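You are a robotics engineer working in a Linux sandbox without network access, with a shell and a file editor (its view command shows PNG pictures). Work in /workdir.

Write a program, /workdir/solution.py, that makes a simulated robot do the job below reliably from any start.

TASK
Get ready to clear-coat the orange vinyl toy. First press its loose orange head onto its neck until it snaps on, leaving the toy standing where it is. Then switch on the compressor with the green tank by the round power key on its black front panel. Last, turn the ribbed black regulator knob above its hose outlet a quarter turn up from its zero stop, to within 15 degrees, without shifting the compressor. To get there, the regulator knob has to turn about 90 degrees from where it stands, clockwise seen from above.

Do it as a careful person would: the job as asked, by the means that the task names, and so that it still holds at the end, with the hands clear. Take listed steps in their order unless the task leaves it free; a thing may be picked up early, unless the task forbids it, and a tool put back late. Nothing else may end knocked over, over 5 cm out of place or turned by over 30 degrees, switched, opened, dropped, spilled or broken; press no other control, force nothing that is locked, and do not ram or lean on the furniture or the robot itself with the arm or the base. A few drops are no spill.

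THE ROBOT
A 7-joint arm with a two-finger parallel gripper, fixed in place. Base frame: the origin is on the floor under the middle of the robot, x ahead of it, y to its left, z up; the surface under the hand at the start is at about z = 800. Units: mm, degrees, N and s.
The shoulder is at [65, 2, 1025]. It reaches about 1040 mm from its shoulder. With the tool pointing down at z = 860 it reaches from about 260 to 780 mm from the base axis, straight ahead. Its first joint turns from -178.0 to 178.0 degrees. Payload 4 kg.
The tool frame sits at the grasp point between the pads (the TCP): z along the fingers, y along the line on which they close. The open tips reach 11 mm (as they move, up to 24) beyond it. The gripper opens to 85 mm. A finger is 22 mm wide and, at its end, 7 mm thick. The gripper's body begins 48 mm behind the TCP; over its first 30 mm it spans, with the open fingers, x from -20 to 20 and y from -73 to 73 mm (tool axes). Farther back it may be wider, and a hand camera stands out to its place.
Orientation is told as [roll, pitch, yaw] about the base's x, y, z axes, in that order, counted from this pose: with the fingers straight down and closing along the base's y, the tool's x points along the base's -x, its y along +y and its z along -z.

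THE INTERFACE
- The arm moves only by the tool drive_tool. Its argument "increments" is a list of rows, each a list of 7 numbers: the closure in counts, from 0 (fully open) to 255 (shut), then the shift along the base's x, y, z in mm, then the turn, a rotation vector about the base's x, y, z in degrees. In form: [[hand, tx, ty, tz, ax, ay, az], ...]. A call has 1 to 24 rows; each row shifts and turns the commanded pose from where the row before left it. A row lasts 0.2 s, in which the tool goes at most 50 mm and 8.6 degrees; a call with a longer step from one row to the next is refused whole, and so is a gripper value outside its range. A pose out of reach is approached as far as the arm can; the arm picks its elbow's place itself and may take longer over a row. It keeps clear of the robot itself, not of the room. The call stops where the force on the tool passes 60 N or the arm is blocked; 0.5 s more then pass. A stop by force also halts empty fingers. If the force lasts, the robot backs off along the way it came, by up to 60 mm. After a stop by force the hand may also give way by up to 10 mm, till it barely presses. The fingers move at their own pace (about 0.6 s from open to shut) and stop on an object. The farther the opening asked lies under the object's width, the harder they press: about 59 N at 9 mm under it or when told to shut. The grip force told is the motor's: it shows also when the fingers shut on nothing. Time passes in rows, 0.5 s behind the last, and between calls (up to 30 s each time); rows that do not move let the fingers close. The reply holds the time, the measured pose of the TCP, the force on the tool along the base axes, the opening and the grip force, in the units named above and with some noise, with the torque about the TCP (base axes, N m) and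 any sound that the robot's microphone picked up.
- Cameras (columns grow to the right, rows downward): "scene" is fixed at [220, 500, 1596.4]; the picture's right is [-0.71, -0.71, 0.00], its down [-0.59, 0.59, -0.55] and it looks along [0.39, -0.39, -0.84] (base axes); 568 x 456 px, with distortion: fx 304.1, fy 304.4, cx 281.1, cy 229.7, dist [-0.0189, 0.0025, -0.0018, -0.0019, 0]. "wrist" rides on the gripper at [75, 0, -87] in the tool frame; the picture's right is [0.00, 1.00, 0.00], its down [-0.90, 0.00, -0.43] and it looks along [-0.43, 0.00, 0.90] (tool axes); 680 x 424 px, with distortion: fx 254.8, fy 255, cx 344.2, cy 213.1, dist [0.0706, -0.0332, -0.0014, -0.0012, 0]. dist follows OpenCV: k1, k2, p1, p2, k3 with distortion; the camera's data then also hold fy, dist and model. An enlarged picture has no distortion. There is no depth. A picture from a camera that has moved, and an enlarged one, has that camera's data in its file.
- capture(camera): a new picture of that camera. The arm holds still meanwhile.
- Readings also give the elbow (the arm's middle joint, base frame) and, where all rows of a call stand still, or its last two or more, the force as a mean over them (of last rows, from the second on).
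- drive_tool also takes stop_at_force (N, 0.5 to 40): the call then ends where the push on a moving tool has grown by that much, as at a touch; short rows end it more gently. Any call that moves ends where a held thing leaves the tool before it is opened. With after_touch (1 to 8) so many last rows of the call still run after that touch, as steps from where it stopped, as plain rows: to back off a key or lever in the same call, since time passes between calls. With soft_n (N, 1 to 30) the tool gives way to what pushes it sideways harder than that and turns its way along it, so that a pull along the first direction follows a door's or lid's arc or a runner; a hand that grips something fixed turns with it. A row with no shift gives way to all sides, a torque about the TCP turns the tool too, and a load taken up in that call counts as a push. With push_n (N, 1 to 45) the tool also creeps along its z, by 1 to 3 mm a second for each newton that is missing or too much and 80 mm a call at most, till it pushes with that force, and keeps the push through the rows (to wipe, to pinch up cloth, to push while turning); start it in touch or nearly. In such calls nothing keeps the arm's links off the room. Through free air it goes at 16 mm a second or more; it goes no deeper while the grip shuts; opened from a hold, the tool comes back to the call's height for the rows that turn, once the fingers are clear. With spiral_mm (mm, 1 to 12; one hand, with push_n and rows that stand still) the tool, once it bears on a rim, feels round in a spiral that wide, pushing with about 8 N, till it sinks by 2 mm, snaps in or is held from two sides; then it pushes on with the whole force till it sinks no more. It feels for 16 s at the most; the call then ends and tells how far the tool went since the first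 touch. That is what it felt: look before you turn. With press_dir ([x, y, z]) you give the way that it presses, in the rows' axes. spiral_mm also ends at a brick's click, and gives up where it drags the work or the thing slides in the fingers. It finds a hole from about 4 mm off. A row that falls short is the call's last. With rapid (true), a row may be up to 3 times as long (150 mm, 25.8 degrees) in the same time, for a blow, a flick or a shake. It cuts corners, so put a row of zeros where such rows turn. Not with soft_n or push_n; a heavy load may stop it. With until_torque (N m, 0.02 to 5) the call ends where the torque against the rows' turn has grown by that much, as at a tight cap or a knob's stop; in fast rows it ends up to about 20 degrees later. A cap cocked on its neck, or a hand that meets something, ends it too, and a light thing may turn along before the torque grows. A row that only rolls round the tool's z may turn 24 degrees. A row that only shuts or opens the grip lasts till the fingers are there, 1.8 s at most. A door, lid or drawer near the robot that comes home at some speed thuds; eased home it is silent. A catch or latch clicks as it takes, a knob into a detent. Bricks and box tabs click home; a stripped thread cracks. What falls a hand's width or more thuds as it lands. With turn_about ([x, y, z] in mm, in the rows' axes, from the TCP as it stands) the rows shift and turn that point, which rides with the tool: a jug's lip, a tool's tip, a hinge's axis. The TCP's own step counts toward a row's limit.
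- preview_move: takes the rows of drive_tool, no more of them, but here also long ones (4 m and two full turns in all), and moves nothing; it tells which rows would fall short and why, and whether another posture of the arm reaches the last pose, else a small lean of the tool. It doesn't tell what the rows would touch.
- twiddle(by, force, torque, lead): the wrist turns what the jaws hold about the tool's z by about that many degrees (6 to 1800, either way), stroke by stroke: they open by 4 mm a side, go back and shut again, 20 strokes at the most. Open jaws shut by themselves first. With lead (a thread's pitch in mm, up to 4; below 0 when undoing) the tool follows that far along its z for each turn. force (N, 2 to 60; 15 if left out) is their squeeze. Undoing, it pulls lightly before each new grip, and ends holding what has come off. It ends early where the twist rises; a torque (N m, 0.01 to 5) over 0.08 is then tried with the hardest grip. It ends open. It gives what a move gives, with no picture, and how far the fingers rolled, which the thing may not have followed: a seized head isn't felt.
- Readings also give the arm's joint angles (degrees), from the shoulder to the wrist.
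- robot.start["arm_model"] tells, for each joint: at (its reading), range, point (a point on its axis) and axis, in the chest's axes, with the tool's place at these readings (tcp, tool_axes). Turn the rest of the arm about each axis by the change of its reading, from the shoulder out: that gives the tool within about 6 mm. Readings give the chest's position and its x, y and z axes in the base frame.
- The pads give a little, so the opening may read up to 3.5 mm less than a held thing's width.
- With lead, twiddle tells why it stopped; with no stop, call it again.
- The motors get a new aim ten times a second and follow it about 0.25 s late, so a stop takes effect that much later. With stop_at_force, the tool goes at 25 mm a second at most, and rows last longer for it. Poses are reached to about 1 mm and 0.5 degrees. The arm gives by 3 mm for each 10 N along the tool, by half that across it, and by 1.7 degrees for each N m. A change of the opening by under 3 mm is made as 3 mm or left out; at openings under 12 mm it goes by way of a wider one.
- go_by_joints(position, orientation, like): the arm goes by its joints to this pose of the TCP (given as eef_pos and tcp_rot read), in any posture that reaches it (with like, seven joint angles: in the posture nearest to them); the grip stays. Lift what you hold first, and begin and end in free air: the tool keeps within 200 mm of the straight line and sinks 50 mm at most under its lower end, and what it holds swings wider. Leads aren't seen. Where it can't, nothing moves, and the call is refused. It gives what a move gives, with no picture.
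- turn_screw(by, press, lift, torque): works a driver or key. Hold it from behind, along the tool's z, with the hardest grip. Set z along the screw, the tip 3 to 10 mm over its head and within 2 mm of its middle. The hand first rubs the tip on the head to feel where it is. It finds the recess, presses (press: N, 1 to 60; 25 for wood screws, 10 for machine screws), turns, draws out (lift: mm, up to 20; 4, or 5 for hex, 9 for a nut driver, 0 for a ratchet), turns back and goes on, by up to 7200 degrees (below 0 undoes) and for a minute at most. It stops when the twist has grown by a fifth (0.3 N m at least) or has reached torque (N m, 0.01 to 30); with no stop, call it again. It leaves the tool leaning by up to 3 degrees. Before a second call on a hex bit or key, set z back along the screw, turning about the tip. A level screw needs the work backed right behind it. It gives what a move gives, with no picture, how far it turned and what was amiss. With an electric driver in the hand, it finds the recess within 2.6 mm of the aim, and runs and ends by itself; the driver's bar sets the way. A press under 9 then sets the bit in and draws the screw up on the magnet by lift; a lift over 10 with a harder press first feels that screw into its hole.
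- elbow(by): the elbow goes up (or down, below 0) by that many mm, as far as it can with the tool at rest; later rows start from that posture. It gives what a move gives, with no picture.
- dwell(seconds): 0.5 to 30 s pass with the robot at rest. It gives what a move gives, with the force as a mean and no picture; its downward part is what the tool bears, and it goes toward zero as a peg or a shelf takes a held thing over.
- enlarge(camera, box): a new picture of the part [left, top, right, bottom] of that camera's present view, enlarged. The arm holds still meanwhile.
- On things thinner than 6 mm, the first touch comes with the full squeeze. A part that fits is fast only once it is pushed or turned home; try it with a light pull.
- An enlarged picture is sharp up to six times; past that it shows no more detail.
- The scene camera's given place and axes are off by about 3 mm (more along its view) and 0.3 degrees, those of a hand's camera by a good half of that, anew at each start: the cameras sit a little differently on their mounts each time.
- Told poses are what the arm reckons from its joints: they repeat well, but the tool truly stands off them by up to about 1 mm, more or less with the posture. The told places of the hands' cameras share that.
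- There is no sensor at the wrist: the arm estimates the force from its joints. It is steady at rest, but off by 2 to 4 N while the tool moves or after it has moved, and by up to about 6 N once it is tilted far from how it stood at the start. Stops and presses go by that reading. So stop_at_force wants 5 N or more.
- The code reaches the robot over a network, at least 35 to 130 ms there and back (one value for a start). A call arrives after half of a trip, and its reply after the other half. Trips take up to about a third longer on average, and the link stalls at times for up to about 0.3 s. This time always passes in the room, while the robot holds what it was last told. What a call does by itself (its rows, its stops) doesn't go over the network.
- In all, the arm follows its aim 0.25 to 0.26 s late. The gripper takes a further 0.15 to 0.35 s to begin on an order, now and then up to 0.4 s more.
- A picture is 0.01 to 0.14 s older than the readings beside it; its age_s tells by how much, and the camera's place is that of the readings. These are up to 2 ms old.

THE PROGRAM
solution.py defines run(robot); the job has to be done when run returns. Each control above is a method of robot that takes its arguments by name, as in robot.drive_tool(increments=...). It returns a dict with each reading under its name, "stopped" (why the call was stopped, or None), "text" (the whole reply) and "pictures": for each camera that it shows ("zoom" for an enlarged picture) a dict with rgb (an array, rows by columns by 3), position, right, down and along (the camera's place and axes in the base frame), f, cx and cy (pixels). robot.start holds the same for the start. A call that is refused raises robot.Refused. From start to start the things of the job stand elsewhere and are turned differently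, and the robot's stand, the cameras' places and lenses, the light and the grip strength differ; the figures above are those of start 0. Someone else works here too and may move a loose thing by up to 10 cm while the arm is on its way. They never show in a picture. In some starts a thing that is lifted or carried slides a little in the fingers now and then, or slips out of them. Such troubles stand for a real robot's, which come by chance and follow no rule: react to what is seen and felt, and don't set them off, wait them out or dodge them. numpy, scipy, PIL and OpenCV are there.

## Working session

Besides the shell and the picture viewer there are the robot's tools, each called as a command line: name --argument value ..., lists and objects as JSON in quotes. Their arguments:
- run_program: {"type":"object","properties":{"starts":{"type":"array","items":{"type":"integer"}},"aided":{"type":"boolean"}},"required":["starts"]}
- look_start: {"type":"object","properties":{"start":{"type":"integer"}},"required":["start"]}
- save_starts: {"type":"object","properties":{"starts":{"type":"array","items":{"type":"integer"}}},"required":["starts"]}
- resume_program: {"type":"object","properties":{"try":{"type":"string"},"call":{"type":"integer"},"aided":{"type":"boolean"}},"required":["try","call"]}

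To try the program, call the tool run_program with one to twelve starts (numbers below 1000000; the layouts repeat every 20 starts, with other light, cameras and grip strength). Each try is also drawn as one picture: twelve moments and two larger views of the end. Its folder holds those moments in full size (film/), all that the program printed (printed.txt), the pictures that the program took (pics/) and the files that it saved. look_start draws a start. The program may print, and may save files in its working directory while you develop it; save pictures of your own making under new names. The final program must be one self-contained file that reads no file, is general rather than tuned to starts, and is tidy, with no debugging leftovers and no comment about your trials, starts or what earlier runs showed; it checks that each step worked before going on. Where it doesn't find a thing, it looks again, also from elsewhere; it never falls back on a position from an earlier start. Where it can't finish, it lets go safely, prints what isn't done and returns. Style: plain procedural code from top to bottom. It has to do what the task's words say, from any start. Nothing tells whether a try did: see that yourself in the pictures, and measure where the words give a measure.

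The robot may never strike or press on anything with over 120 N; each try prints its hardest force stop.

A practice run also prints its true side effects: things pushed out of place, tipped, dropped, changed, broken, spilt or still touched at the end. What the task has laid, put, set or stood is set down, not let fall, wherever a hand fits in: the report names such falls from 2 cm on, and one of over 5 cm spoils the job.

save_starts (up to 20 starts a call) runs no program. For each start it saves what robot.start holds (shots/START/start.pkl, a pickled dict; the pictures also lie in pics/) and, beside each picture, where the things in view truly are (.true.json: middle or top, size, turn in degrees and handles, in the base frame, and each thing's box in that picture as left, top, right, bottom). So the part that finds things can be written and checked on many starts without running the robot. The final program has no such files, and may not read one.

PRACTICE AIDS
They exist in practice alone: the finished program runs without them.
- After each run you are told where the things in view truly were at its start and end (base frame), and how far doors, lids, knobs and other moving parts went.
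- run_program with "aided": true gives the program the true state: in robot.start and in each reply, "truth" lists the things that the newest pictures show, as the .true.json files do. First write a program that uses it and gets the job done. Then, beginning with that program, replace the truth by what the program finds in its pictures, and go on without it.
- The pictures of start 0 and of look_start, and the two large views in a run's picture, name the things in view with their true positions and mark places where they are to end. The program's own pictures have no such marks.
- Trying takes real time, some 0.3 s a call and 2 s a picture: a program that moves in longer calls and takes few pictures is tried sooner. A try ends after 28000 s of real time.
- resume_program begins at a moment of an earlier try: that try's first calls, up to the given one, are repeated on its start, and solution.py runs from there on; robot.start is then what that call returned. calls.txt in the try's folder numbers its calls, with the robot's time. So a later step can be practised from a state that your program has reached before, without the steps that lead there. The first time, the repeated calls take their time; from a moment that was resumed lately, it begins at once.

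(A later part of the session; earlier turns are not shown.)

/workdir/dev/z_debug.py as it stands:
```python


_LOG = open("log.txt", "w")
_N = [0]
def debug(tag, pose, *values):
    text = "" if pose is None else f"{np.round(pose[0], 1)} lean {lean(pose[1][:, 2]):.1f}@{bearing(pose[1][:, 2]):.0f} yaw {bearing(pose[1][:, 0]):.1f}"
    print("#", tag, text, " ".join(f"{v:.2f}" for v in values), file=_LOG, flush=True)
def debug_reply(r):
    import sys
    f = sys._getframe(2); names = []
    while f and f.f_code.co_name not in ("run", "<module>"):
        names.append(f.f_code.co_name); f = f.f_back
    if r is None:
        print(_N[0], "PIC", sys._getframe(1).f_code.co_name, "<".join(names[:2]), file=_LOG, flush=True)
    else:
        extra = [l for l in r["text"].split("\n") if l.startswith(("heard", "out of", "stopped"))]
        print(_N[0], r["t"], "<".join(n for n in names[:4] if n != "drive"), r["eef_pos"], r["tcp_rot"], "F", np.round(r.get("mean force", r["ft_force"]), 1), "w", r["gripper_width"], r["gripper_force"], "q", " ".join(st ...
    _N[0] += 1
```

```bash
cd /workdir && ls . dev; cat build.py; sed -i '/^from scipy.optimize import least_squares/d' dev/a_shapes.py; python3 build.py final; sed -n 1,470p solution.py
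```

```text
.:
build.py
dev
m.png
m2.png
m_scene0.png
m_scene1.png
m_wrist0.png
m_wrist1.png
pics
runs
shots
solution.py
start0
t.py

dev:
a_shapes.py
b_vision.py
base.py
c_find.py
d_arm.py
e_toy.py
f_comp.py
layout.py
mont.py
short.py
story.py
summ.py
t_drop.py
t_head.py
t_moved.py
t_rest.py
t_toy.py
util.py
z_debug.py
import sys,re
src=''.join(open(f'dev/{n}.py').read() for n in ('a_shapes','b_vision','c_find','d_arm','e_toy','f_comp'))
if 'final' in sys.argv: src=re.sub(r'^ *debug(_reply)?\(.*\n','',src,flags=re.M)
else: src+=open('dev/z_debug.py').read()
for a in sys.argv[1:]:
    if a.endswith('.py'): src+=open(a).read()
open('solution.py','w').write(src); compile(src,'solution.py','exec'); print(src.count('\n'),'lines')
1124 lines
"""Snap the toy's head on, switch the compressor on, turn its regulator up by a quarter.

Lengths are in mm and angles in degrees. A pose is a pair (place, rotation matrix).
Things are spotted by colour and then located by fitting their outlines to picture edges.
"""
import cv2
import numpy as np
from scipy.interpolate import PchipInterpolator
from scipy.ndimage import map_coordinates, maximum_filter
from scipy.spatial.transform import Rotation

UP = np.array([0.0, 0.0, 1.0])
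BENCH_Z = 800.0

# The turned parts of the toy, as (height, radius) from their foot up.
HEAD_PROFILE = [(0, 10.7), (2, 17.1), (5, 22.8), (10, 26.8), (16, 29.1), (22, 29.55), (28, 27.2),
                (34, 23.4), (39, 18.6), (43, 12.9), (47, 8.1), (51, 4.9), (56, 2.5)]
BODY_PROFILE = [(9, 14.8), (11, 18.4), (15, 22.4), (20, 23.6), (27, 24.3), (34, 23.9), (41, 21.6),
                (48, 18.9), (53, 15.9), (58.2, 11.0)]
HEAD_WAIST = 22.0
HEAD_WIDTH = 59.0
MOST_LEAN = 140.0
NECK_HEIGHT = 62.0
NECK_RADIUS = 7.0

# The compressor, from the point between its two displays: x to the right, y inward, z up.
PANEL_HEIGHT = 198.0
TANK_HEIGHT = 85.0
DISPLAY_X = (-30.85, 30.85)
DISPLAY_HALF = (20.1, 11.2)
KEY_FACE = np.array([-31.0, -2.5, -33.2])
KNOB_TOP = np.array([100.0, 4.2, -0.7])


# ---------------------------------------------------------------- geometry and cameras

def unit(v):
    return v / np.maximum(np.linalg.norm(v, axis=-1, keepdims=True), 1e-9)


def spin(vector):
    return Rotation.from_rotvec(vector, degrees=True).as_matrix()


def spin_of(matrix):
    return Rotation.from_matrix(matrix).as_rotvec(degrees=True)


def angle_between(a, b):
    return np.linalg.norm(spin_of(a @ b.T))


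def swing(a, b):
    """The least rotation that takes direction a to direction b."""
    across = np.cross(a, b)
    return spin(unit(across) * np.degrees(np.arctan2(np.linalg.norm(across), a @ b)))


def wrap(angle):
    return (angle + 180.0) % 360.0 - 180.0


def bearing(v):
    return np.degrees(np.arctan2(v[1], v[0]))


def level(angle):
    return spin(UP * angle)[:, 0]


def lean(axis):
    return np.degrees(np.arccos(np.clip(axis[2], -1, 1)))


def circle(count):
    t = np.arange(count) * 2 * np.pi / count
    return np.stack([np.cos(t), np.sin(t), 0 * t], 1)


def sphere(count):
    """Evenly spread directions, from straight up to straight down."""
    k = np.arange(count)
    z = 1 - (2 * k + 1) / count
    t = k * np.pi * (3 - np.sqrt(5))
    return np.stack([np.sqrt(1 - z * z) * np.cos(t), np.sqrt(1 - z * z) * np.sin(t), z], 1)


def project(pic, points):
    rel = np.asarray(points, float) - pic["position"]
    depth = np.maximum(rel @ pic["along"], 1.0)
    x, y = rel @ pic["right"] / depth, rel @ pic["down"] / depth
    if "dist" in pic:
        k1, k2, p1, p2, k3 = pic["dist"]
        x, y = np.clip(x, -3, 3), np.clip(y, -3, 3)
        r2 = np.minimum(x * x + y * y, 3.0)
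        gain = 1 + r2 * (k1 + r2 * (k2 + r2 * k3))
        x, y = (x * gain + 2 * p1 * x * y + p2 * (r2 + 2 * x * x),
                y * gain + 2 * p2 * x * y + p1 * (r2 + 2 * y * y))
    return np.stack([pic["cx"] + pic["f"] * x, pic["cy"] + pic.get("fy", pic["f"]) * y], -1)


def in_view(pic, points, border=0):
    rows, columns = pic["rgb"].shape[:2]
    uv = project(pic, points)
    return np.all((uv >= border) & (uv <= [columns - 1 - border, rows - 1 - border]), -1)


def sample(pic, image, points):
    uv = project(pic, points)
    return np.stack([map_coordinates(image[..., k], [uv[..., 1], uv[..., 0]], order=1, mode="nearest")
                     for k in range(image.shape[2])], -1)


# ---------------------------------------------------------------- outlines
# An outline function takes the eye's place in the thing's own frame. It gives points on the
# edges seen from there and, for each, the direction across the edge.

def smooth_profile(profile, origin):
    heights, radii = np.array(profile, float).T
    fine = np.linspace(heights[0], heights[-1], 57)
    return np.stack([fine - origin, PchipInterpolator(heights, radii)(fine)], 1)


HEAD = smooth_profile(HEAD_PROFILE, HEAD_WAIST)
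BULB, SPIKE = HEAD[:44], HEAD[47:]
BODY = smooth_profile(BODY_PROFILE, NECK_HEIGHT)


def contour(shape, eye, count):
    """The silhouette of a convex turned shape."""
    middle = shape[:, 0].mean()
    sight = eye - UP * middle
    ring = circle(count) @ swing(UP, unit(sight)).T
    sine = np.zeros((count, 1))
    for _ in range(4):
        normals = ring * np.sqrt(1 - sine ** 2) + unit(sight) * sine
        flat = normals * [1, 1, 0]
        reach = np.outer(np.linalg.norm(flat, axis=1), shape[:, 1]) + np.outer(normals[:, 2], shape[:, 0] - middle)
        sine = np.minimum(reach.max(1, keepdims=True) / np.linalg.norm(sight), 0.9)
    touch = shape[reach.argmax(1)]
    return UP * touch[:, :1] + unit(flat) * touch[:, 1:], normals


def rim(height, radius, eye, count):
    out = circle(count)
    points = UP * height + out * radius
    return points, unit(np.cross(np.cross(UP, out), eye - points))


def flanks(shape, eye):
    """The two side edges of a cone, where they stand out."""
    heights, radii = shape.T
    slope = np.gradient(radii, heights)
    cosine = (radii + slope * (eye[2] - heights)) / max(np.hypot(eye[0], eye[1]), 1e-6)
    keep = np.tile(np.flatnonzero(abs(cosine) < 0.9), 2)
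    side = np.repeat([-1, 1], len(keep) // 2)
    t = np.arctan2(eye[1], eye[0]) + side * np.arccos(cosine[keep])
    out = np.stack([np.cos(t), np.sin(t), 0 * t], 1)
    return UP * heights[keep, None] + out * radii[keep, None], unit(out - UP * slope[keep, None])


def unhidden(shape, eye, points, normals):
    path = points[:, None] + unit(eye - points)[:, None] * np.arange(3, 60, 3)[:, None]
    radii = np.interp(path[..., 2], shape[:, 0], shape[:, 1], left=0, right=0)
    free = np.all(np.hypot(path[..., 0], path[..., 1]) >= radii, 1)
    return points[free], normals[free]


def joined(*parts):
    return np.vstack([p[0] for p in parts]), np.vstack([p[1] for p in parts])


def bulb_outline(eye):
    return contour(BULB, eye, 90)


def tip_outline(eye):
    return unhidden(BULB, eye, *joined(rim(*HEAD[-1], eye, 20), flanks(SPIKE, eye)))


def head_outline(eye):
    return joined(bulb_outline(eye), tip_outline(eye))


def neck_outline(eye):
    return rim(0.0, NECK_RADIUS, eye, 36)


def toy_outline(eye):
    return joined(contour(BODY, eye, 80), neck_outline(eye), rim(*BODY[-1], eye, 24))


def display_corners():
    """The corners of both displays, each clockwise from its upper left."""
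    w, h = DISPLAY_HALF
    return np.array([[[x - w, 0, h], [x + w, 0, h], [x + w, 0, -h], [x - w, 0, -h]] for x in DISPLAY_X])


def panel_outline(eye):
    corners = display_corners()
    sides = (np.roll(corners, -1, 1) - corners).reshape(-1, 1, 3)
    points = corners.reshape(-1, 1, 3) + sides * np.linspace(0.06, 0.94, 12)[:, None]
    return points.reshape(-1, 3), unit(np.cross(sides, eye - points)).reshape(-1, 3)


# ---------------------------------------------------------------- fitting outlines to edges

REACHES = (3.0, 2.0, 1.5, 1.0, 0.7, 0.6)


def placed(outline, pose, pic):
    place, turn = pose
    points, normals = outline((pic["position"] - place) @ turn)
    return points @ turn.T + place, normals @ turn.T


def slopes(pic, blur):
    """Gradients of brightness and of two colour ratios, in units of their usual size."""
    blur = max(0.8, round(blur, 1))
    known = pic.setdefault("slopes", {})
    if blur not in known:
        r, g, b = cv2.split(np.log(cv2.GaussianBlur(pic["rgb"].astype(np.float32), (0, 0), blur) + 20))
        layers = cv2.merge([(r + g) / 2, r - g, r - b])
        both = np.stack([cv2.Sobel(layers, -1, 1, 0), cv2.Sobel(layers, -1, 0, 1)], 2)
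        usual = np.median(abs(both[::4, ::4]), (0, 1, 2)) + 0.004
        known[blur] = (both / usual).reshape(*layers.shape[:2], 6)
    return known[blur]


def edge_strength(pic, points, normals, blur=0.8):
    """How strongly the picture changes at these points across the edge rather than along it."""
    s = sample(pic, slopes(pic, blur), points)
    n = unit(np.stack([normals @ pic["right"], normals @ pic["down"]], -1))
    across = np.linalg.norm(s[..., :3] * n[..., :1] + s[..., 3:] * n[..., 1:], axis=-1)
    along = np.linalg.norm(s[..., :3] * n[..., 1:] - s[..., 3:] * n[..., :1], axis=-1)
    return np.maximum(across - 1.5 * along, 0) * in_view(pic, points, 2), across


def belief(strength):
    return strength ** 2 / (strength ** 2 + 16.0)


def pixel_size(pic, place):
    return max((place - pic["position"]) @ pic["along"], 50.0) / pic["f"]


def edge_offsets(pic, points, normals, reach):
    """How far the likeliest edge lies from each outline point, and how much it is trusted."""
    pixel = pixel_size(pic, points.mean(0))
    reach = max(reach, 2 * pixel)
    steps = np.linspace(-reach, reach, 2 * int(min(reach / pixel * 2, 30)) + 1)
    strength, across = edge_strength(pic, points[:, None] + normals[:, None] * steps[:, None], normals[:, None])
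    before, here, after = across[:, :-2], across[:, 1:-1], across[:, 2:]
    strength = strength[:, 1:-1] * (here >= before) * (here > after)
    best = (np.sqrt(strength) * np.exp(-(steps[1:-1] / reach) ** 2)).argmax(1)
    pick = np.arange(len(points)), best
    fine = 0.5 * (before - after)[pick] / np.minimum((before - 2 * here + after)[pick], -1e-6)
    return steps[best + 1] + np.clip(fine, -1, 1) * (steps[1] - steps[0]), belief(strength[pick])


def support(outline, pose, pics):
    """For each outline point, from 0 to 1, whether the pictures have an edge there."""
    found = [np.zeros(1)]
    for pic in pics:
        points, normals = placed(outline, pose, pic)
        if len(points):
            offsets, trust = edge_offsets(pic, points, normals, 0.7)
            found.append(trust * (abs(offsets) < max(0.45, pixel_size(pic, pose[0]))))
    return np.concatenate(found)


def slide(outline, pose, pic, reach, depth=0):
    """Shift the outline across the view, and along it by up to depth, to where it meets the most edges."""
    points, normals = placed(outline, pose, pic)
    steps = np.arange(-reach, reach + 0.1, 1.25)
    grid = np.stack(np.meshgrid(steps, steps, np.arange(-depth, depth + 1, 4.0)), -1).reshape(-1, 3)
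    shifts = grid @ swing(UP, unit(pic["position"] - pose[0])).T
    strength, _ = edge_strength(pic, points[::2] + shifts[:, None], normals[::2], 0.5 / pixel_size(pic, pose[0]))
    return pose[0] + shifts[belief(strength / 2).sum(1).argmax()], pose[1]


def refine(outline, pose, pics, reaches, about=()):
    """Shift the outline, and turn it about those axes, onto the edges near it."""
    place, turn = pose
    axes = np.reshape(about, (-1, 3)).T
    for reach in reaches:
        rows, offsets, trust = [], [], []
        for pic in pics:
            points, normals = placed(outline, (place, turn), pic)
            offset, weight = edge_offsets(pic, points, normals, reach)
            rows.append(np.hstack([normals, np.radians(np.cross(points - place, normals) @ axes)]))
            offsets.append(offset)
            trust.append(weight)
        step = robust_step(np.vstack(rows), np.concatenate(offsets), np.concatenate(trust), reach, 0.02)
        place, turn = place + step[:3], spin(axes @ step[3:]) @ turn
    return place, turn


def robust_step(rows, offsets, trust, reach, damping):
    step = np.zeros(rows.shape[1])
    for scale in (0.6, 0.4, 0.25, 0.25):
        weights = trust / (1 + ((offsets - rows @ step) / (scale * reach)) ** 2) ** 2
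        normal = rows.T @ (rows * weights[:, None]) + np.eye(len(step)) * damping
        step = np.linalg.solve(normal, rows.T @ (weights * offsets))
    return step


# ---------------------------------------------------------------- finding things in pictures

def orangeness(rgb):
    r, g, b = cv2.split(cv2.GaussianBlur(rgb.astype(np.float32), (0, 0), 1.0))
    return (2 * r - g - b - 2 * np.maximum(r - 3 * g + 2 * b, 0)) / (r + g + b + 40)


def greenness(rgb):
    r, g, b = cv2.split(cv2.GaussianBlur(rgb.astype(np.float32), (0, 0), 1.0))
    return (g - r - 1.5 * np.maximum(b - g, 0) - 0.5 * np.maximum(r - b, 0)) / (r + g + b + 40)


def spots(pic, colour, height, radius, least):
    """Places within reach, at that height, where a blob of that size stands out; best first."""
    step = radius / 3.5
    ticks = np.arange(-1100, 1100, step)
    grid = np.stack(np.meshgrid(ticks, ticks, [height]), -1)[:, :, 0]
    away = np.hypot(grid[..., 0], grid[..., 1])
    valid = (away > 230) & (away < 1100) & in_view(pic, grid, 3) & ((grid - pic["position"]) @ pic["along"] > 60)
    centres = grid[valid]
    if not len(centres):
        return []
    sight = unit(centres - pic["position"])
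    first = unit(np.cross(sight, pic["down"]))
    pattern = np.vstack([circle(4) * 0.2, circle(8) * 0.55, circle(12) * 1.6]) * radius
    points = centres[:, None] + pattern[:, :1] * first[:, None] + pattern[:, 1:2] * np.cross(sight, first)[:, None]
    image = colour(pic["rgb"])
    values = sample(pic, image[..., None], points)[..., 0]
    around = np.maximum(np.sort(values[:, 12:], 1)[:, 6:10].mean(1), np.percentile(image, 93))
    score = np.zeros(valid.shape)
    score[valid] = values[:, :12].mean(1) - around
    peaks = (score == maximum_filter(score, 11)) & (score > least)
    return list(grid[peaks][np.argsort(-score[peaks])])


def at_height(pic, place, height):
    """Whether a fitted place lies at that height, as nearly as its distance lets one tell."""
    return abs(place[2] - height) < 8 + 0.03 * np.linalg.norm(place - pic["position"])


def fit_toy(pic, near):
    """The toy's pose (middle of the neck's top), if it stands headless near that place."""
    pose = np.array([near[0], near[1], BENCH_Z + NECK_HEIGHT]), np.eye(3)
    pose = refine(toy_outline, slide(toy_outline, pose, pic, 20), [pic], REACHES)
    seen, neck = support(toy_outline, pose, [pic]).mean(), support(neck_outline, pose, [pic]).mean()
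    return pose if seen > 0.45 and neck > 0.3 and at_height(pic, pose[0], BENCH_Z + NECK_HEIGHT) else None


def aim_tip(pose, pic):
    """Swing the head's axis, by up to 30 degrees, to where the picture shows the sharp edge of its tip."""
    place, turn = pose
    points, normals = placed(tip_outline, pose, pic)
    if len(points) < 10:
        return pose
    axes = sphere(100000)[:7000] @ turn.T
    points = points + (axes - turn[:, 2])[:, None] * HEAD[-1, 0]
    blur = 0.2 / pixel_size(pic, place)
    edge, _ = edge_strength(pic, points, normals, blur)
    _, shading = edge_strength(pic, points - normals, normals, blur)
    merit = belief(np.maximum(edge - shading, 0) / 2).mean(1) - np.linspace(0, 0.1, len(axes))
    return place, swing(turn[:, 2], axes[merit.argmax()]) @ turn


def fit_head(pic, guess):
    """The head's pose (middle of its waist, z to its tip), if it is near the guess."""
    pose = refine(bulb_outline, slide(bulb_outline, guess, pic, 20, 20), [pic], REACHES[:3])
    pose = refine(head_outline, aim_tip(pose, pic), [pic], REACHES[2:], guess[1].T[:2])
    bulb, tip = support(bulb_outline, pose, [pic]).mean(), support(tip_outline, pose, [pic]).mean()
    return pose if bulb > 0.55 and tip > 0.35 else None


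def refit_head(pic, guess):
    """The head's pose, if it is near the guess and still points the same way."""
    pose = refine(head_outline, slide(head_outline, guess, pic, 20), [pic], REACHES)
    seen = support(bulb_outline, pose, [pic]).mean()
    return pose if seen > 0.5 and at_height(pic, pose[0], guess[0][2]) else None


def fit_resting_head(pics, near):
    """The head's pose on the bench, however it leans. One picture can't always tell to from fro."""
    def merit(pose):
        return (support(head_outline, pose, pics) - 0.35).sum() - 1000 * (lean(pose[1][:, 2]) > MOST_LEAN)

    poses = [(near, swing(UP, axis)) for axis in sphere(40) if lean(axis) < MOST_LEAN]
    poses = [slide(bulb_outline, pose, pics[0], 20) for pose in poses]
    poses = sorted((refine(head_outline, p, pics, (6, 4, 2.5, 1.5), p[1].T[:2]) for p in poses), key=merit)
    pose = max((refine(head_outline, p, pics, REACHES, p[1].T[:2]) for p in poses[-6:]), key=merit)
    seen = max(support(bulb_outline, pose, [pic]).mean() for pic in pics)
    return pose if seen > 0.62 else None


def fit_panel(pic, guess):
    """The compressor's pose from its two displays, if they are near the guess."""
    pose = refine(panel_outline, slide(panel_outline, guess, pic, 10), [pic], (3, 3) + REACHES, [UP])
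    seen = support(panel_outline, pose, [pic]).mean()
    return pose if seen > 0.75 and at_height(pic, pose[0], BENCH_Z + PANEL_HEIGHT) else None


def search_panel(pic, near, reach):
    """Try places and headings for two light windows in a dark upright plate, then fit the best."""
    light = [[x + dx, 0, z] for x in DISPLAY_X for dx in (-16, -6, 6, 16) for z in (-7, 7)]
    dark = [[x + dx, 0, -16] for x in DISPLAY_X for dx in (-16, -6, 6, 16)]
    dark += [[x, 0, z] for x in (-55, -6, 6, 55) for z in (-7, 7)] + [[0, 0, 18], [-10, 0, -32]]
    model = np.array(light + dark, float)
    wanted = np.repeat([1.0, 0.0], [len(light), len(dark)])
    wanted = unit(wanted - wanted.mean())
    blur = 1.5 / pixel_size(pic, near)
    image = np.log(cv2.GaussianBlur(pic["rgb"][..., 1].astype(np.float32), (0, 0), blur) + 20)[..., None]
    ticks = np.arange(-reach, reach, 4.0)
    grid = np.stack(np.meshgrid(near[0] + ticks, near[1] + ticks, [BENCH_Z + PANEL_HEIGHT]), -1).reshape(-1, 3)
    guesses = []
    for offset in range(-70, 71, 7):
        turn = spin(UP * (bearing(near - pic["position"]) - 90 + offset))
        values = sample(pic, image, grid[:, None] + model @ turn.T)[..., 0]
        match = values @ wanted / np.sqrt(len(model) * (values.var(1) + 0.04))
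        guesses.append((match.max(), grid[match.argmax()], turn))
    for _, place, turn in sorted(guesses, key=lambda g: -g[0])[:8]:
        pose = fit_panel(pic, (place, turn))
        if pose is not None:
            return pose
    return None


def tank_reading(pic, panel):
    """The ink on the tank's pressure display, seen square on."""
    x, z = np.meshgrid(np.arange(-18, 18, 0.25), np.arange(-9.5, 9.5, 0.25))
    points = np.stack([x + DISPLAY_X[0], 0 * x, z], -1) @ panel[1].T + panel[0]
    shade = sample(pic, pic["rgb"].astype(np.float32), points)[..., 1]
    return shade < np.percentile(shade, [5, 90]).mean()


def readings_differ(a, b):
    return cv2.erode((a ^ b).astype(np.uint8), np.ones((4, 4), np.uint8)).sum() > 40


def pointer_bearing(pic, knob):
    """Where the white line on the knob's top points, or None."""
    image = cv2.GaussianBlur(pic["rgb"].astype(np.float32).mean(2), (0, 0), 0.6 / pixel_size(pic, knob))[..., None]
    out = circle(360)[:, None, None]
    across = np.cross(UP, out)
    line = knob + across * np.arange(-2.5, 2.6, 0.25)[:, None, None] + out * np.arange(4.0, 12.1, 1.0)[:, None]
    left, middle, right = (sample(pic, image, line + across * side)[..., 0] for side in (-2.6, 0, 2.6))
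    ridge = (middle - np.maximum(left, right)).mean(2)
    best = np.unravel_index(ridge.argmax(), ridge.shape)
    return float(best[0]) if ridge[best] > max(8, 0.15 * middle[best].mean()) else None


# ---------------------------------------------------------------- the arm and its cameras

FINGERS_DOWN = np.diag([-1.0, 1.0, -1.0])
OPEN, SHUT = 0, 255
JOINT_STIFFNESS = np.array([700, 700, 700, 700, 300, 300, 300]) * 1000.0


def connect(robot):
    """What the program keeps about the robot: its build, last readings and commanded pose."""
    start = robot.start
    arm = {"robot": robot, "model": start["arm_model"], "grip": OPEN, "sounds": "",
           "held": None, "failed grasps": [], "camera error": np.zeros(3),
           "scene": start["pictures"]["scene"], "wrist": start["pictures"]["wrist"]}
    take_in(arm, start)
    arm["aim"] = arm["first"] = arm["pose"]
    joints = np.array(arm["model"]["point"])
```

```bash
cd /workdir && sed -n 470,830p solution.py
```

```text
    joints = np.array(arm["model"]["point"])
    arm["shoulder"] = np.array([joints[0, 0], joints[0, 1], joints[1, 2]]) + start["chest position"]
    arm["links"] = np.linalg.norm(np.diff([joints[1], joints[3], joints[5], arm["model"]["tcp"]], axis=0), axis=1)
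    return arm


def take_in(arm, reply):
    turn = Rotation.from_euler("xyz", reply["tcp_rot"], degrees=True).as_matrix() @ FINGERS_DOWN
    arm["pose"] = np.array(reply["eef_pos"], float), turn
    arm["force"] = np.array(reply.get("mean force", reply["ft_force"]), float)
    arm["width"] = reply["gripper_width"]
    arm["joints"], arm["elbow"] = reply["joint angles"], reply["elbow"]
    arm["sounds"] += str(reply.get("heard", ""))
    return reply


def hand(heading, tilt):
    """The tool tilted from straight down toward a heading, with its camera on that side."""
    return Rotation.from_euler("ZYZ", [heading, -tilt, 180], degrees=True).as_matrix() @ FINGERS_DOWN


def hand_heading(turn):
    return bearing(turn[:, 1]) + 90


def outward(arm, place):
    return bearing(place - arm["shoulder"])


def out_from_base(arm, heading, distance, height):
    return arm["shoulder"] * [1, 1, 0] + level(heading) * distance + UP * (BENCH_Z + height)


def reachable(arm, place, turn):
    """Whether, with the elbow up, neither elbow nor wrist is at the end of its bend at this pose."""
    upper, fore, tool = arm["links"]
    wrist = place - turn[:, 2] * tool - arm["shoulder"]
    span = np.linalg.norm(wrist)
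    if not 270 < span < upper + fore - 17:
        return False
    dip = np.degrees(np.arccos((span ** 2 + fore ** 2 - upper ** 2) / (2 * span * fore)))
    return spin(unit(np.cross(UP, wrist)) * dip) @ unit(wrist) @ turn[:, 2] > np.cos(np.radians(112))


def rows_through(arm, poses):
    return [[arm["grip"]] + np.r_[b[0] - a[0], spin_of(b[1] @ a[1].T)].round(3).tolist()
            for a, b in zip([arm["aim"]] + poses, poses)]


def passable(arm, poses):
    return "fall short" not in arm["robot"].preview_move(increments=rows_through(arm, poses))["text"]


def drive(arm, poses, **options):
    """Lead the tool through these poses, one a row. False if it was stopped or fell short."""
    for first in range(0, len(poses), 24):
        batch = poses[first:first + 24]
        reply = take_in(arm, arm["robot"].drive_tool(increments=rows_through(arm, batch), **options))
        arm["aim"] = batch[-1]
        if reply["stopped"] or "out of reach" in reply["text"]:
            arm["aim"] = arm["pose"]
            return False
    return True


def move(arm, place, turn=None, pace=30.0, turn_pace=6.0, pivot=np.zeros(3), **options):
    """Go to a pose and come to rest; the pivot, a point of the tool, goes straight."""
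    from_place, from_turn = arm["aim"]
    turn = from_turn if turn is None else turn
    shift = place + turn @ pivot - from_place - from_turn @ pivot
    twist = spin_of(turn @ from_turn.T)
    count = int(max(np.linalg.norm(shift) / pace, np.linalg.norm(twist) / turn_pace)) + 1
    poses = []
    for part in np.r_[(np.arange(count) + 0.5) / count, 1, 1, 1]:
        now = spin(twist * part) @ from_turn
        poses.append((from_place + from_turn @ pivot + shift * part - now @ pivot, now))
    return drive(arm, poses, **options)


def travel(arm, place, turn, pace=30.0):
    """Move through free air in stages of turn, lifting the elbow where it has sunk."""
    from_place, from_turn = arm["aim"]
    twist = spin_of(turn @ from_turn.T)
    for part in np.linspace(0, 1, int(np.linalg.norm(twist) / 35) + 2)[1:]:
        if not move(arm, from_place + (place - from_place) * part, spin(twist * part) @ from_turn, pace):
            return False
        if arm["elbow"][2] < arm["shoulder"][2] + 150:
            take_in(arm, arm["robot"].elbow(by=120))
    return True


def settle(arm, place):
    """Take out what the arm still stands off from a place."""
    for _ in range(3):
        error = place - arm["pose"][0]
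        if np.linalg.norm(error[:2]) < 0.5:
            break
        move(arm, arm["aim"][0] + 0.7 * error)


def set_grip(arm, counts):
    arm["grip"] = counts
    drive(arm, [arm["aim"]] * 2)


def rise(arm, height):
    """Go up to that height, if lower; near the end of the arm's reach, up and back."""
    place, turn = arm["aim"]
    if place[2] < height - 1:
        target = np.array([place[0], place[1], height])
        nearer = [target - level(outward(arm, place)) * back for back in range(0, 200, 10)]
        move(arm, next((p for p in nearer if reachable(arm, p, turn)), target))


def back_off(arm):
    place, turn = arm["aim"]
    move(arm, place - turn[:, 2] * 70, pace=15.0)


def swing_to(arm, place, turn):
    """Go through free air to a pose with the elbow up and the wrist unwound."""
    heading = outward(arm, place)
    like = [heading, 15, 0, 110, 0, 30, np.clip(wrap(hand_heading(turn) - heading), -170, 170)]
    angles = Rotation.from_matrix(turn @ FINGERS_DOWN).as_euler("xyz", degrees=True)
    try:
        reply = arm["robot"].go_by_joints(position=place.tolist(), orientation=angles.tolist(),
                                          like=[float(a) for a in like])
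    except arm["robot"].Refused:
        return False
    take_in(arm, reply)
    arrived = not reply["stopped"] and np.linalg.norm(arm["pose"][0] - place) < 5
    arm["aim"] = (place, turn) if arrived else arm["pose"]
    return arrived


def go_to_lookout(arm, heading):
    """Stand high and near the base, with the hand camera overlooking the bench."""
    rise(arm, BENCH_Z + 220)
    for distance, height, tilt in ((380, 350, 50), (470, 360, 42), (320, 420, 10)):
        if swing_to(arm, out_from_base(arm, heading, distance, height), hand(heading, tilt)):
            return True
    return False


def give_way(arm, force):
    """The shift and turn of the commanded pose by which a blocked tool pushes with that force."""
    model = arm["model"]
    turn, shift, axes, points = np.eye(3), np.zeros(3), [], []
    for at, point, axis, angle in zip(model["at"], np.array(model["point"]), np.array(model["axis"]), arm["joints"]):
        axes.append(turn @ axis)
        points.append(turn @ point + shift)
        joint = spin(axis * (angle - at))
        turn, shift = turn @ joint, shift + turn @ (point - joint @ point)
    levers = np.cross(axes, turn @ model["tcp"] + shift - np.array(points))
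    angles = levers @ force / JOINT_STIFFNESS
    return angles @ levers, np.degrees(angles @ np.array(axes))


def press(arm, touch, way, sound, most, depth):
    """Push on from a place of touch, ever harder and without straying sideways, till that sound
    is heard; then take the load off. It gives up past a force or past a depth."""
    before, resting = len(arm["sounds"]), arm["force"]
    move(arm, arm["aim"][0] + way * ((touch - arm["pose"][0]) @ way), pace=1.5)
    free = True
    for _ in range(30):
        past = arm["pose"][0] - touch
        if sound in arm["sounds"][before:] or (resting - arm["force"]) @ way > most or past @ way > depth:
            break
        shift, twist = (way * 1.5, np.zeros(3)) if free else give_way(arm, way * 3.5)
        shift -= 0.7 * (past - way * (past @ way))
        place, turn = arm["aim"]
        if not drive(arm, [(place + shift * part, spin(twist * part) @ turn) for part in (0.33, 0.67, 1, 1, 1)]):
            break
        free = (arm["pose"][0] - touch - past) @ way > 0.6 * shift @ way
    move(arm, *arm["pose"], pace=4.0)
    return sound in arm["sounds"][before:]


def picture(arm, camera):
    return arm["robot"].capture(camera=camera)["pictures"][camera]


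def hand_camera(arm, pose):
    """The hand camera's data with the tool at that pose."""
    change = pose[1] @ arm["first"][1].T
    moved = {name: change @ arm["wrist"][name] for name in ("right", "down", "along")}
    return {**arm["wrist"], **moved, "position": pose[0] + change @ (arm["wrist"]["position"] - arm["first"][0])}


def close_up(arm, place, radius, camera="wrist"):
    """An enlarged picture of what lies within that radius of a place."""
    view = hand_camera(arm, arm["pose"]) if camera == "wrist" else arm["scene"]
    size = np.array(view["rgb"].shape[1::-1])
    ring = project(view, place + circle(16) @ swing(UP, unit(view["position"] - place)).T * radius)
    span = size * np.clip((np.ptp(ring, axis=0) / size).max(), 1 / 7, 1)
    corner = np.clip((ring.min(0) + ring.max(0) - span) / 2, 0, size - span)
    box = [int(round(v)) for v in np.r_[corner, corner + span]]
    pic = arm["robot"].enlarge(camera=camera, box=box)["pictures"]["zoom"]
    if camera == "wrist":
        pic["position"] = pic["position"] + arm["pose"][1] @ arm["camera error"]
    return pic


def look_around(arm, heading):
    """Pictures of the bench, as (camera, picture), from one standpoint after another."""
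    for offset in (0, -35, 35, -75, 75):
        if abs(heading + offset) < 150:
            go_to_lookout(arm, heading + offset)
            for camera in ("wrist", "scene"):
                yield camera, picture(arm, camera)


# ---------------------------------------------------------------- step 1: the head onto the neck

PAD_DEPTH = 2.0
TRAVEL_LIFT = 88.0
HOVER = 10.0
SEAT_TILT = 30.0
BENCH_TILTS = np.arange(-45.0, 61.0, 7.5)


def onto_height(pic, place, height):
    """The place moved along the line of sight to a height."""
    sight = place - pic["position"]
    return place + sight * (height - place[2]) / sight[2]


def find_parts(arm, near, head_too=True):
    """The rough places of the loose head's middle and of the top of the toy's neck."""
    def by_toy(place):
        return neck is not None and np.linalg.norm((place - neck)[:2]) < 35

    heads, neck = [], None
    for camera, wide in look_around(arm, outward(arm, near)):
        for spot in spots(wide, orangeness, BENCH_Z + 28, 27, 0.05)[:5]:
            if by_toy(spot):
                continue
            pic = close_up(arm, spot, 60, camera)
            toy = fit_toy(pic, spot) if neck is None else None
            if toy is not None:
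                neck = onto_height(pic, toy[0], BENCH_Z + NECK_HEIGHT)
                heads = [place for place in heads if not by_toy(place)]
            elif head_too and not heads:
                head = fit_resting_head([pic], onto_height(pic, spot, BENCH_Z + HEAD_WAIST))
                if head is not None and at_height(pic, head[0], BENCH_Z + HEAD_WAIST):
                    heads = [onto_height(pic, head[0], BENCH_Z + HEAD_WAIST)]
            if neck is not None and (heads or not head_too):
                return (heads[0] if heads else None), neck
    raise RuntimeError("found no " + ("standing toy" if neck is None else "loose head on the bench"))


def upright(head):
    return lean(head[1][:, 2]) < 10


def resting_height(axis):
    """The height of the head's middle when it touches the bench with its axis that way."""
    return BENCH_Z + np.max(HEAD[:, 1] * np.hypot(axis[0], axis[1]) - HEAD[:, 0] * axis[2])


def grasp_place(head, turn):
    middle = np.r_[head[0][:2], max(head[0][2], resting_height(head[1][:, 2]))]
    return middle - turn[:, 2] * PAD_DEPTH


def seating_turn(arm, axis, neck):
    """The hand's turn at the toy that stands a head upright, given the head's axis in the hand."""
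    turn = hand(outward(arm, neck), SEAT_TILT)
    return swing(turn @ axis, UP) @ turn


def can_seat(arm, axis, neck):
    beyond = neck + UP * (HEAD_WAIST + HOVER) + level(outward(arm, neck)) * 5
    return lean(hand(0, SEAT_TILT) @ axis) < 32 and reachable(arm, beyond, seating_turn(arm, axis, neck))


def room_by_toy(place, turn, neck):
    """The gap between the toy and the low parts of the open hand at this pose."""
    parts = np.array([[0, 50, 0], [0, -50, 0], [0, 62, -40], [0, -62, -40], [-42, 0, -72], [-42, 0, -130],
                      [80, 30, -95], [80, -30, -95]]) @ turn.T + place
    above = np.maximum(parts[:, 2] - neck[2] + 20, 0)
    return np.hypot(np.linalg.norm((parts - neck)[:, :2], axis=1), above).min() - 54


def way_over(arm, place, turn):
    """Poses that lead to travelling height over a pose. A wide turn is made with the fingers
    straight down, and the way round that keeps the wrist within its range."""
    way = []
    if angle_between(turn, arm["aim"][1]) > 70:
        ends = [(outward(arm, p), wrap(hand_heading(t) - outward(arm, p))) for p, t in (arm["aim"], (place, turn))]
        for heading, side in np.linspace(*ends, 4):
            way.append((out_from_base(arm, heading, 430, 125), hand(heading + side, 0)))
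    return way + [(place + UP * TRAVEL_LIFT, turn)]


def go_over(arm, options, neck):
    """Of (cost, place, turn) options, go over the cheapest that is in reach and spares the toy."""
    rise(arm, BENCH_Z + HEAD_WAIST + TRAVEL_LIFT)
    options = [(cost + 3 * max(0, 15 - room_by_toy(place, turn, neck)), place, turn)
               for cost, place, turn in options if reachable(arm, place, turn)]
    for _, place, turn in sorted(options, key=lambda option: option[0]):
        way = way_over(arm, place, turn)
        if passable(arm, way + [(place + UP * 40, turn), (place, turn)]):
            if all(travel(arm, *pose) for pose in way):
                return place, turn
    raise RuntimeError("the head is out of reach")


def grasps(arm, head, neck):
    """Ways to take the head: best so that it can be seated at once, else so that it can be stood up."""
    ups = np.array([UP @ hand(0, tilt) for tilt in BENCH_TILTS])
    for tilt in BENCH_TILTS:
        for side in range(-160, 161, 10):
            turn = hand(outward(arm, head[0]) + side, tilt)
            axis = head[1][:, 2] @ turn
            cost = lean(hand(0, SEAT_TILT) @ axis) + 60 * abs(axis[1]) + 0.2 * abs(side)
            cost += 30 * sum(angle_between(turn, failed) < 25 for failed in arm["failed grasps"])
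            if not can_seat(arm, axis, neck):
                cost += 100 + 3 * np.degrees(np.arccos(min(1, max(ups @ axis))))
            yield cost, grasp_place(head, turn), turn


def inspect_head(arm, near, neck):
    """The head's pose from close by, and from three sides unless it plainly stands upright."""
    go_over(arm, grasps(arm, (near, np.eye(3)), neck), neck)
    pics = [close_up(arm, near, 55)]
    head = fit_head(pics[0], (near, np.eye(3)))
    if head is None or not upright(head):
        head = fit_resting_head(pics, near)
        if head is None:
            return None
        over = arm["aim"][0] + UP * 40 - level(outward(arm, near)) * 20
        for side in (-90, 90):
            move(arm, over + level(outward(arm, near) + side) * 120)
            pics.append(close_up(arm, head[0], 50))
        head = fit_resting_head(pics, head[0])
    return (head[0], np.eye(3)) if head and upright(head) else head


def holds_head(arm):
    return arm["grip"] == SHUT and HEAD_WIDTH - 20 < arm["width"] < HEAD_WIDTH + 3


def snapped(arm):
    return "snap" in arm["sounds"]


def in_hand(arm, pose):
    place, turn = arm["pose"]
    return (pose[0] - place) @ turn, turn.T @ pose[1]


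def pick_up_head(arm, head, neck):
    """Take the head, looking on the way down whether it is still there."""
    _, turn = go_over(arm, grasps(arm, head, neck), neck)
    head = refit_head(close_up(arm, head[0], 55), head)
    for height in (45, 0):
        if head is not None and move(arm, grasp_place(head, turn) + UP * height, turn, pace=15.0, stop_at_force=8):
            head = refit_head(close_up(arm, head[0], 55), head)
        else:
            break
```

```bash
cd /workdir && sed -n 830,1130p solution.py; python3 -m pyflakes solution.py 2>&1 | head
```

```text
            break
    if head is not None and np.linalg.norm(grasp_place(head, turn) - arm["pose"][0]) < 6:
        set_grip(arm, SHUT)
        arm["held"] = in_hand(arm, head)
    arm["failed grasps"] = [] if holds_head(arm) else arm["failed grasps"] + [turn]
    return holds_head(arm)


def see_held_head(arm):
    """Note anew how the head sits in the hand. False if it is no longer there."""
    place, turn = arm["pose"]
    guess = place + turn @ arm["held"][0], turn @ arm["held"][1]
    head = fit_head(close_up(arm, guess[0], 44), guess) if holds_head(arm) else None
    if head is not None:
        arm["held"] = in_hand(arm, head)
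    return head is not None


def put_downs(arm, spot):
    """Ways to set the held head down on a spot, the more upright the better."""
    middle, axis = arm["held"][0], arm["held"][1][:, 2]
    for tilt in BENCH_TILTS:
        for side in range(-90, 91, 15):
            turn = hand(outward(arm, spot) + side, tilt)
            place = np.r_[spot[:2], resting_height(turn @ axis)] - turn @ middle
            yield lean(turn @ axis) + 0.05 * abs(side), place, turn


def release_head(arm, spot, neck):
    """Open the hand. A head that is still loose is first set down on that spot."""
    if holds_head(arm) and not snapped(arm):
        if np.linalg.norm((spot - neck)[:2]) < 85:
            spot = neck + level(bearing(spot - neck)) * 85
        place, turn = go_over(arm, put_downs(arm, spot), neck)
        for _ in range(2):
            if holds_head(arm) and arm["pose"][0][2] > place[2] + 8:
                move(arm, place - UP * 2, turn, pace=10.0, stop_at_force=7)
    if arm["grip"] != OPEN:
        set_grip(arm, OPEN)


def holding_pose(arm, neck, back, up):
    """The tool's pose at which the held head stands upright, its foot so far before and over the neck."""
    turn = seating_turn(arm, arm["held"][1][:, 2], neck)
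    return neck - level(outward(arm, neck)) * back + UP * (up + HEAD_WAIST) - turn @ arm["held"][0], turn


def carry_to_toy(arm, neck):
    """Bring the head to just before the toy. Gives the neck's place as seen from there, or None."""
    for _ in range(3):
        if not can_seat(arm, arm["held"][1][:, 2], neck):
            break
        place, turn = holding_pose(arm, neck, 72, HOVER + 8)
        rise(arm, place[2])
        if not (holds_head(arm) and travel(arm, place, turn, pace=15.0) and holds_head(arm)):
            break
        toy = fit_toy(close_up(arm, neck - UP * 25, 50), neck)
        if toy is not None:
            return toy[0]
        _, neck = find_parts(arm, neck, head_too=False)
    return None


def seat_head(arm, neck):
    """Centre the head over the neck and press till it snaps. Both are seen by the hand camera at
    the same turn of the hand, so that the error of its mount drops out."""
    for _ in range(5):
        if not see_held_head(arm):
            break
        place, turn = holding_pose(arm, neck, 0, HOVER)
        if np.linalg.norm((place - arm["pose"][0])[:2]) < 0.9:
            return press(arm, place - UP * HOVER, -UP, "snap", 35, 9)
        if not move(arm, place, turn, pace=20.0):
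            break
        settle(arm, place)
    return False


def mount_head(arm, neck):
    """Try a few times to press the held head on. Gives the neck's place as last seen."""
    for _ in range(3):
        seen = carry_to_toy(arm, neck)
        if seen is None:
            break
        neck = seen
        if seat_head(arm, neck):
            break
    return neck


def head_on_neck(arm, neck):
    """The head's pose if the hand camera, from above, shows it sitting on the neck."""
    top = neck + UP * HEAD_WAIST
    for height in (70, 130):
        rise(arm, top[2] + height)
        if in_view(hand_camera(arm, arm["pose"]), top):
            head = fit_head(close_up(arm, top, 55), (top, np.eye(3)))
            if head is not None and upright(head) and abs(head[0][2] - top[2]) < 10:
                return head[0], np.eye(3)
    return None


def fit_head_on_toy(arm):
    home, neck = find_parts(arm, arm["pose"][0])
    head = inspect_head(arm, home, neck)
    for _ in range(20):
        try:
            if head is not None and pick_up_head(arm, head, neck):
                neck = mount_head(arm, neck)
        finally:
            release_head(arm, home, neck)
        head = head_on_neck(arm, neck)
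        if head is None:
            near, neck = find_parts(arm, (home + neck) / 2)
            head = inspect_head(arm, near, neck)
            arm["sounds"] = ""
        elif snapped(arm):
            return
    raise RuntimeError("the head did not snap on")


# ---------------------------------------------------------------- step 2: the power key

FINGERTIP_EDGE = np.array([10.0, 0.0, 24.0])
KEY_TILT = 70.0


def facing(panel):
    """The heading that looks straight at the compressor's front."""
    return bearing(panel[1][:, 1])


def look_from(arm, target, turn, distance):
    """Move so that the hand camera looks at a target from that distance."""
    view = hand_camera(arm, (np.zeros(3), turn))
    travel(arm, target - view["position"] - view["along"] * distance, turn)


def find_compressor(arm):
    """The rough pose of the panel above a green tank."""
    for _, wide in look_around(arm, outward(arm, arm["pose"][0])):
        for spot in spots(wide, greenness, BENCH_Z + TANK_HEIGHT, 55, 0.02)[:3]:
            go_to_lookout(arm, outward(arm, spot))
            near = spot + UP * (PANEL_HEIGHT - TANK_HEIGHT)
            panel = search_panel(close_up(arm, near, 140), near, 180)
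            if panel is not None:
                return panel
    raise RuntimeError("found no compressor")


def survey_compressor(arm):
    """The compressor's pose from three sides, which also tells the error of the camera's mount."""
    panel = find_compressor(arm)
    before = panel[0] - panel[1][:, 1] * 200 + UP * 110
    travel(arm, before, hand(outward(arm, before), 72))
    places, turns, headings = [], [], []
    for side, tilt in ((-20, 58), (20, 62), (0, 84)):
        look_from(arm, panel[0], hand(facing(panel) + side, tilt), 210)
        pic = close_up(arm, panel[0], 60)
        seen = fit_panel(pic, panel) or search_panel(pic, panel[0], 50)
        if seen is not None:
            panel = seen
            places.append(panel[0])
            turns.append(arm["pose"][1])
            headings.append(panel[1][:, 0])
    if len(places) < 2:
        raise RuntimeError("could not see the compressor's panel from close by")
    rows = [np.hstack([np.eye(3), -turn]) for turn in turns] + [np.eye(6)[3:] * 0.1]
    solution = np.linalg.lstsq(np.vstack(rows), np.concatenate(places + [np.zeros(3)]), rcond=None)[0]
    arm["camera error"] += solution[3:]
    return solution[:3], spin(UP * bearing(np.mean(headings, 0)))


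def tank_fills(arm, panel):
    """Whether the tank's pressure display changes within a few seconds; None if it can't be read."""
    readings = []
    for _ in range(4):
        pic = close_up(arm, panel[0], 55)
        seen = fit_panel(pic, panel)
        if seen is not None:
            readings.append(tank_reading(pic, seen))
            if readings_differ(readings[0], readings[-1]):
                return True
        take_in(arm, arm["robot"].dwell(seconds=1.5))
    return False if len(readings) > 1 else None


def key_pose(panel, gap):
    """The tool's pose with the shut fingertips that far before the power key."""
    turn = hand(facing(panel), KEY_TILT)
    return panel[0] + panel[1] @ (KEY_FACE - [0, gap, 0]) - turn @ FINGERTIP_EDGE, turn


def go_to_key(arm):
    """Stand before the power key. Gives the compressor's pose, once a look from there bears it out."""
    for _ in range(3):
        panel = survey_compressor(arm)
        arm["grip"] = SHUT
        travel(arm, *key_pose(panel, 50), pace=20.0)
        seen = fit_panel(close_up(arm, panel[0], 55), panel)
        if seen is not None and np.linalg.norm(seen[0] - panel[0]) < 4:
            return panel
        arm["grip"] = OPEN
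        back_off(arm)
    raise RuntimeError("could not line the fingers up with the power key")


def switch_on(arm, panel):
    """Press the key, harder at each try, till the tank's pressure is seen to rise."""
    for most in (15, 25, 40):
        if not move(arm, *key_pose(panel, 6), pace=10.0):
            break
        settle(arm, key_pose(panel, 6)[0])
        clicked = press(arm, key_pose(panel, 0)[0], panel[1][:, 1], "click", most, 5)
        move(arm, *key_pose(panel, 50), pace=15.0)
        fills = tank_fills(arm, panel)
        if fills or (fills is None and clicked):
            return
    raise RuntimeError("the compressor did not start")


# ---------------------------------------------------------------- step 3: the regulator knob

KNOB_TURN = 90.0
KNOB_OPEN, KNOB_SHUT = 112, 183
KNOB_IN_HAND = np.array([0.0, 0.0, 15.0])
KNOB_TILT = 62.0
STROKE, STROKE_MIDDLE = 32.0, 6.0


def knob_pose(panel, side):
    """The tool's pose round the knob, coming from that far to the side of straight ahead."""
    turn = hand(facing(panel) + side, KNOB_TILT)
    return panel[0] + panel[1] @ KNOB_TOP - UP * 8 - turn @ KNOB_IN_HAND, turn


def read_knob(arm, panel):
    """The bearing of the knob's pointer, seen from where the hand is or else from farther back."""
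    top = panel[0] + panel[1] @ KNOB_TOP
    place, turn = arm["aim"]
    pointer = pointer_bearing(close_up(arm, top, 28), top)
    for back in (30, 70):
        if pointer is None:
            move(arm, place - turn[:, 2] * back, pace=15.0)
            pointer = pointer_bearing(close_up(arm, top, 28), top)
            move(arm, place, pace=15.0)
    if pointer is None:
        raise RuntimeError("could not see the knob's pointer")
    return pointer


def turn_regulator(arm, panel):
    """Turn the knob in short strokes, as the panel beside it leaves room for, going by its pointer."""
    place, turn = knob_pose(panel, STROKE_MIDDLE + STROKE / 2)
    arm["grip"] = KNOB_OPEN
    move(arm, arm["aim"][0] - panel[1][:, 1] * 20 + UP * 50)
    travel(arm, place - turn[:, 2] * 70, turn)
    if not move(arm, place, turn, pace=10.0, stop_at_force=10):
        raise RuntimeError("could not get the fingers round the knob")
    zero = read_knob(arm, panel)
    missing = KNOB_TURN
    for grip in [KNOB_SHUT] * 4 + [SHUT] * 6:
        stroke = np.clip(missing + 1.5 * np.sign(missing), -STROKE, STROKE)
        move(arm, *knob_pose(panel, STROKE_MIDDLE + stroke / 2), pivot=KNOB_IN_HAND)
        set_grip(arm, grip)
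        try:
            move(arm, *knob_pose(panel, STROKE_MIDDLE - stroke / 2), turn_pace=3.0, pivot=KNOB_IN_HAND,
                 until_torque=2.0)
        finally:
            set_grip(arm, KNOB_OPEN)
        missing = KNOB_TURN - wrap(zero - read_knob(arm, panel))
        if abs(missing) <= 4:
            break
    back_off(arm)
    missing = KNOB_TURN - wrap(zero - read_knob(arm, panel))
    if abs(missing) > 12:
        raise RuntimeError(f"the knob stands at {KNOB_TURN - missing:.0f} degrees")


# ---------------------------------------------------------------- the job

def run(robot):
    arm = connect(robot)
    to_do = ["snap the head on", "switch the compressor on", "turn the regulator knob"]
    try:
        fit_head_on_toy(arm)
        to_do.pop(0)
        panel = go_to_key(arm)
        switch_on(arm, panel)
        to_do.pop(0)
        turn_regulator(arm, panel)
        print("Done: the head is on, the compressor runs and the regulator is a quarter turn up.")
    except (RuntimeError, robot.Refused) as trouble:
        print(f"Not done: {', '.join(to_do)} ({trouble}).")
    back_off(arm)
python3.13: No module named pyflakes
```

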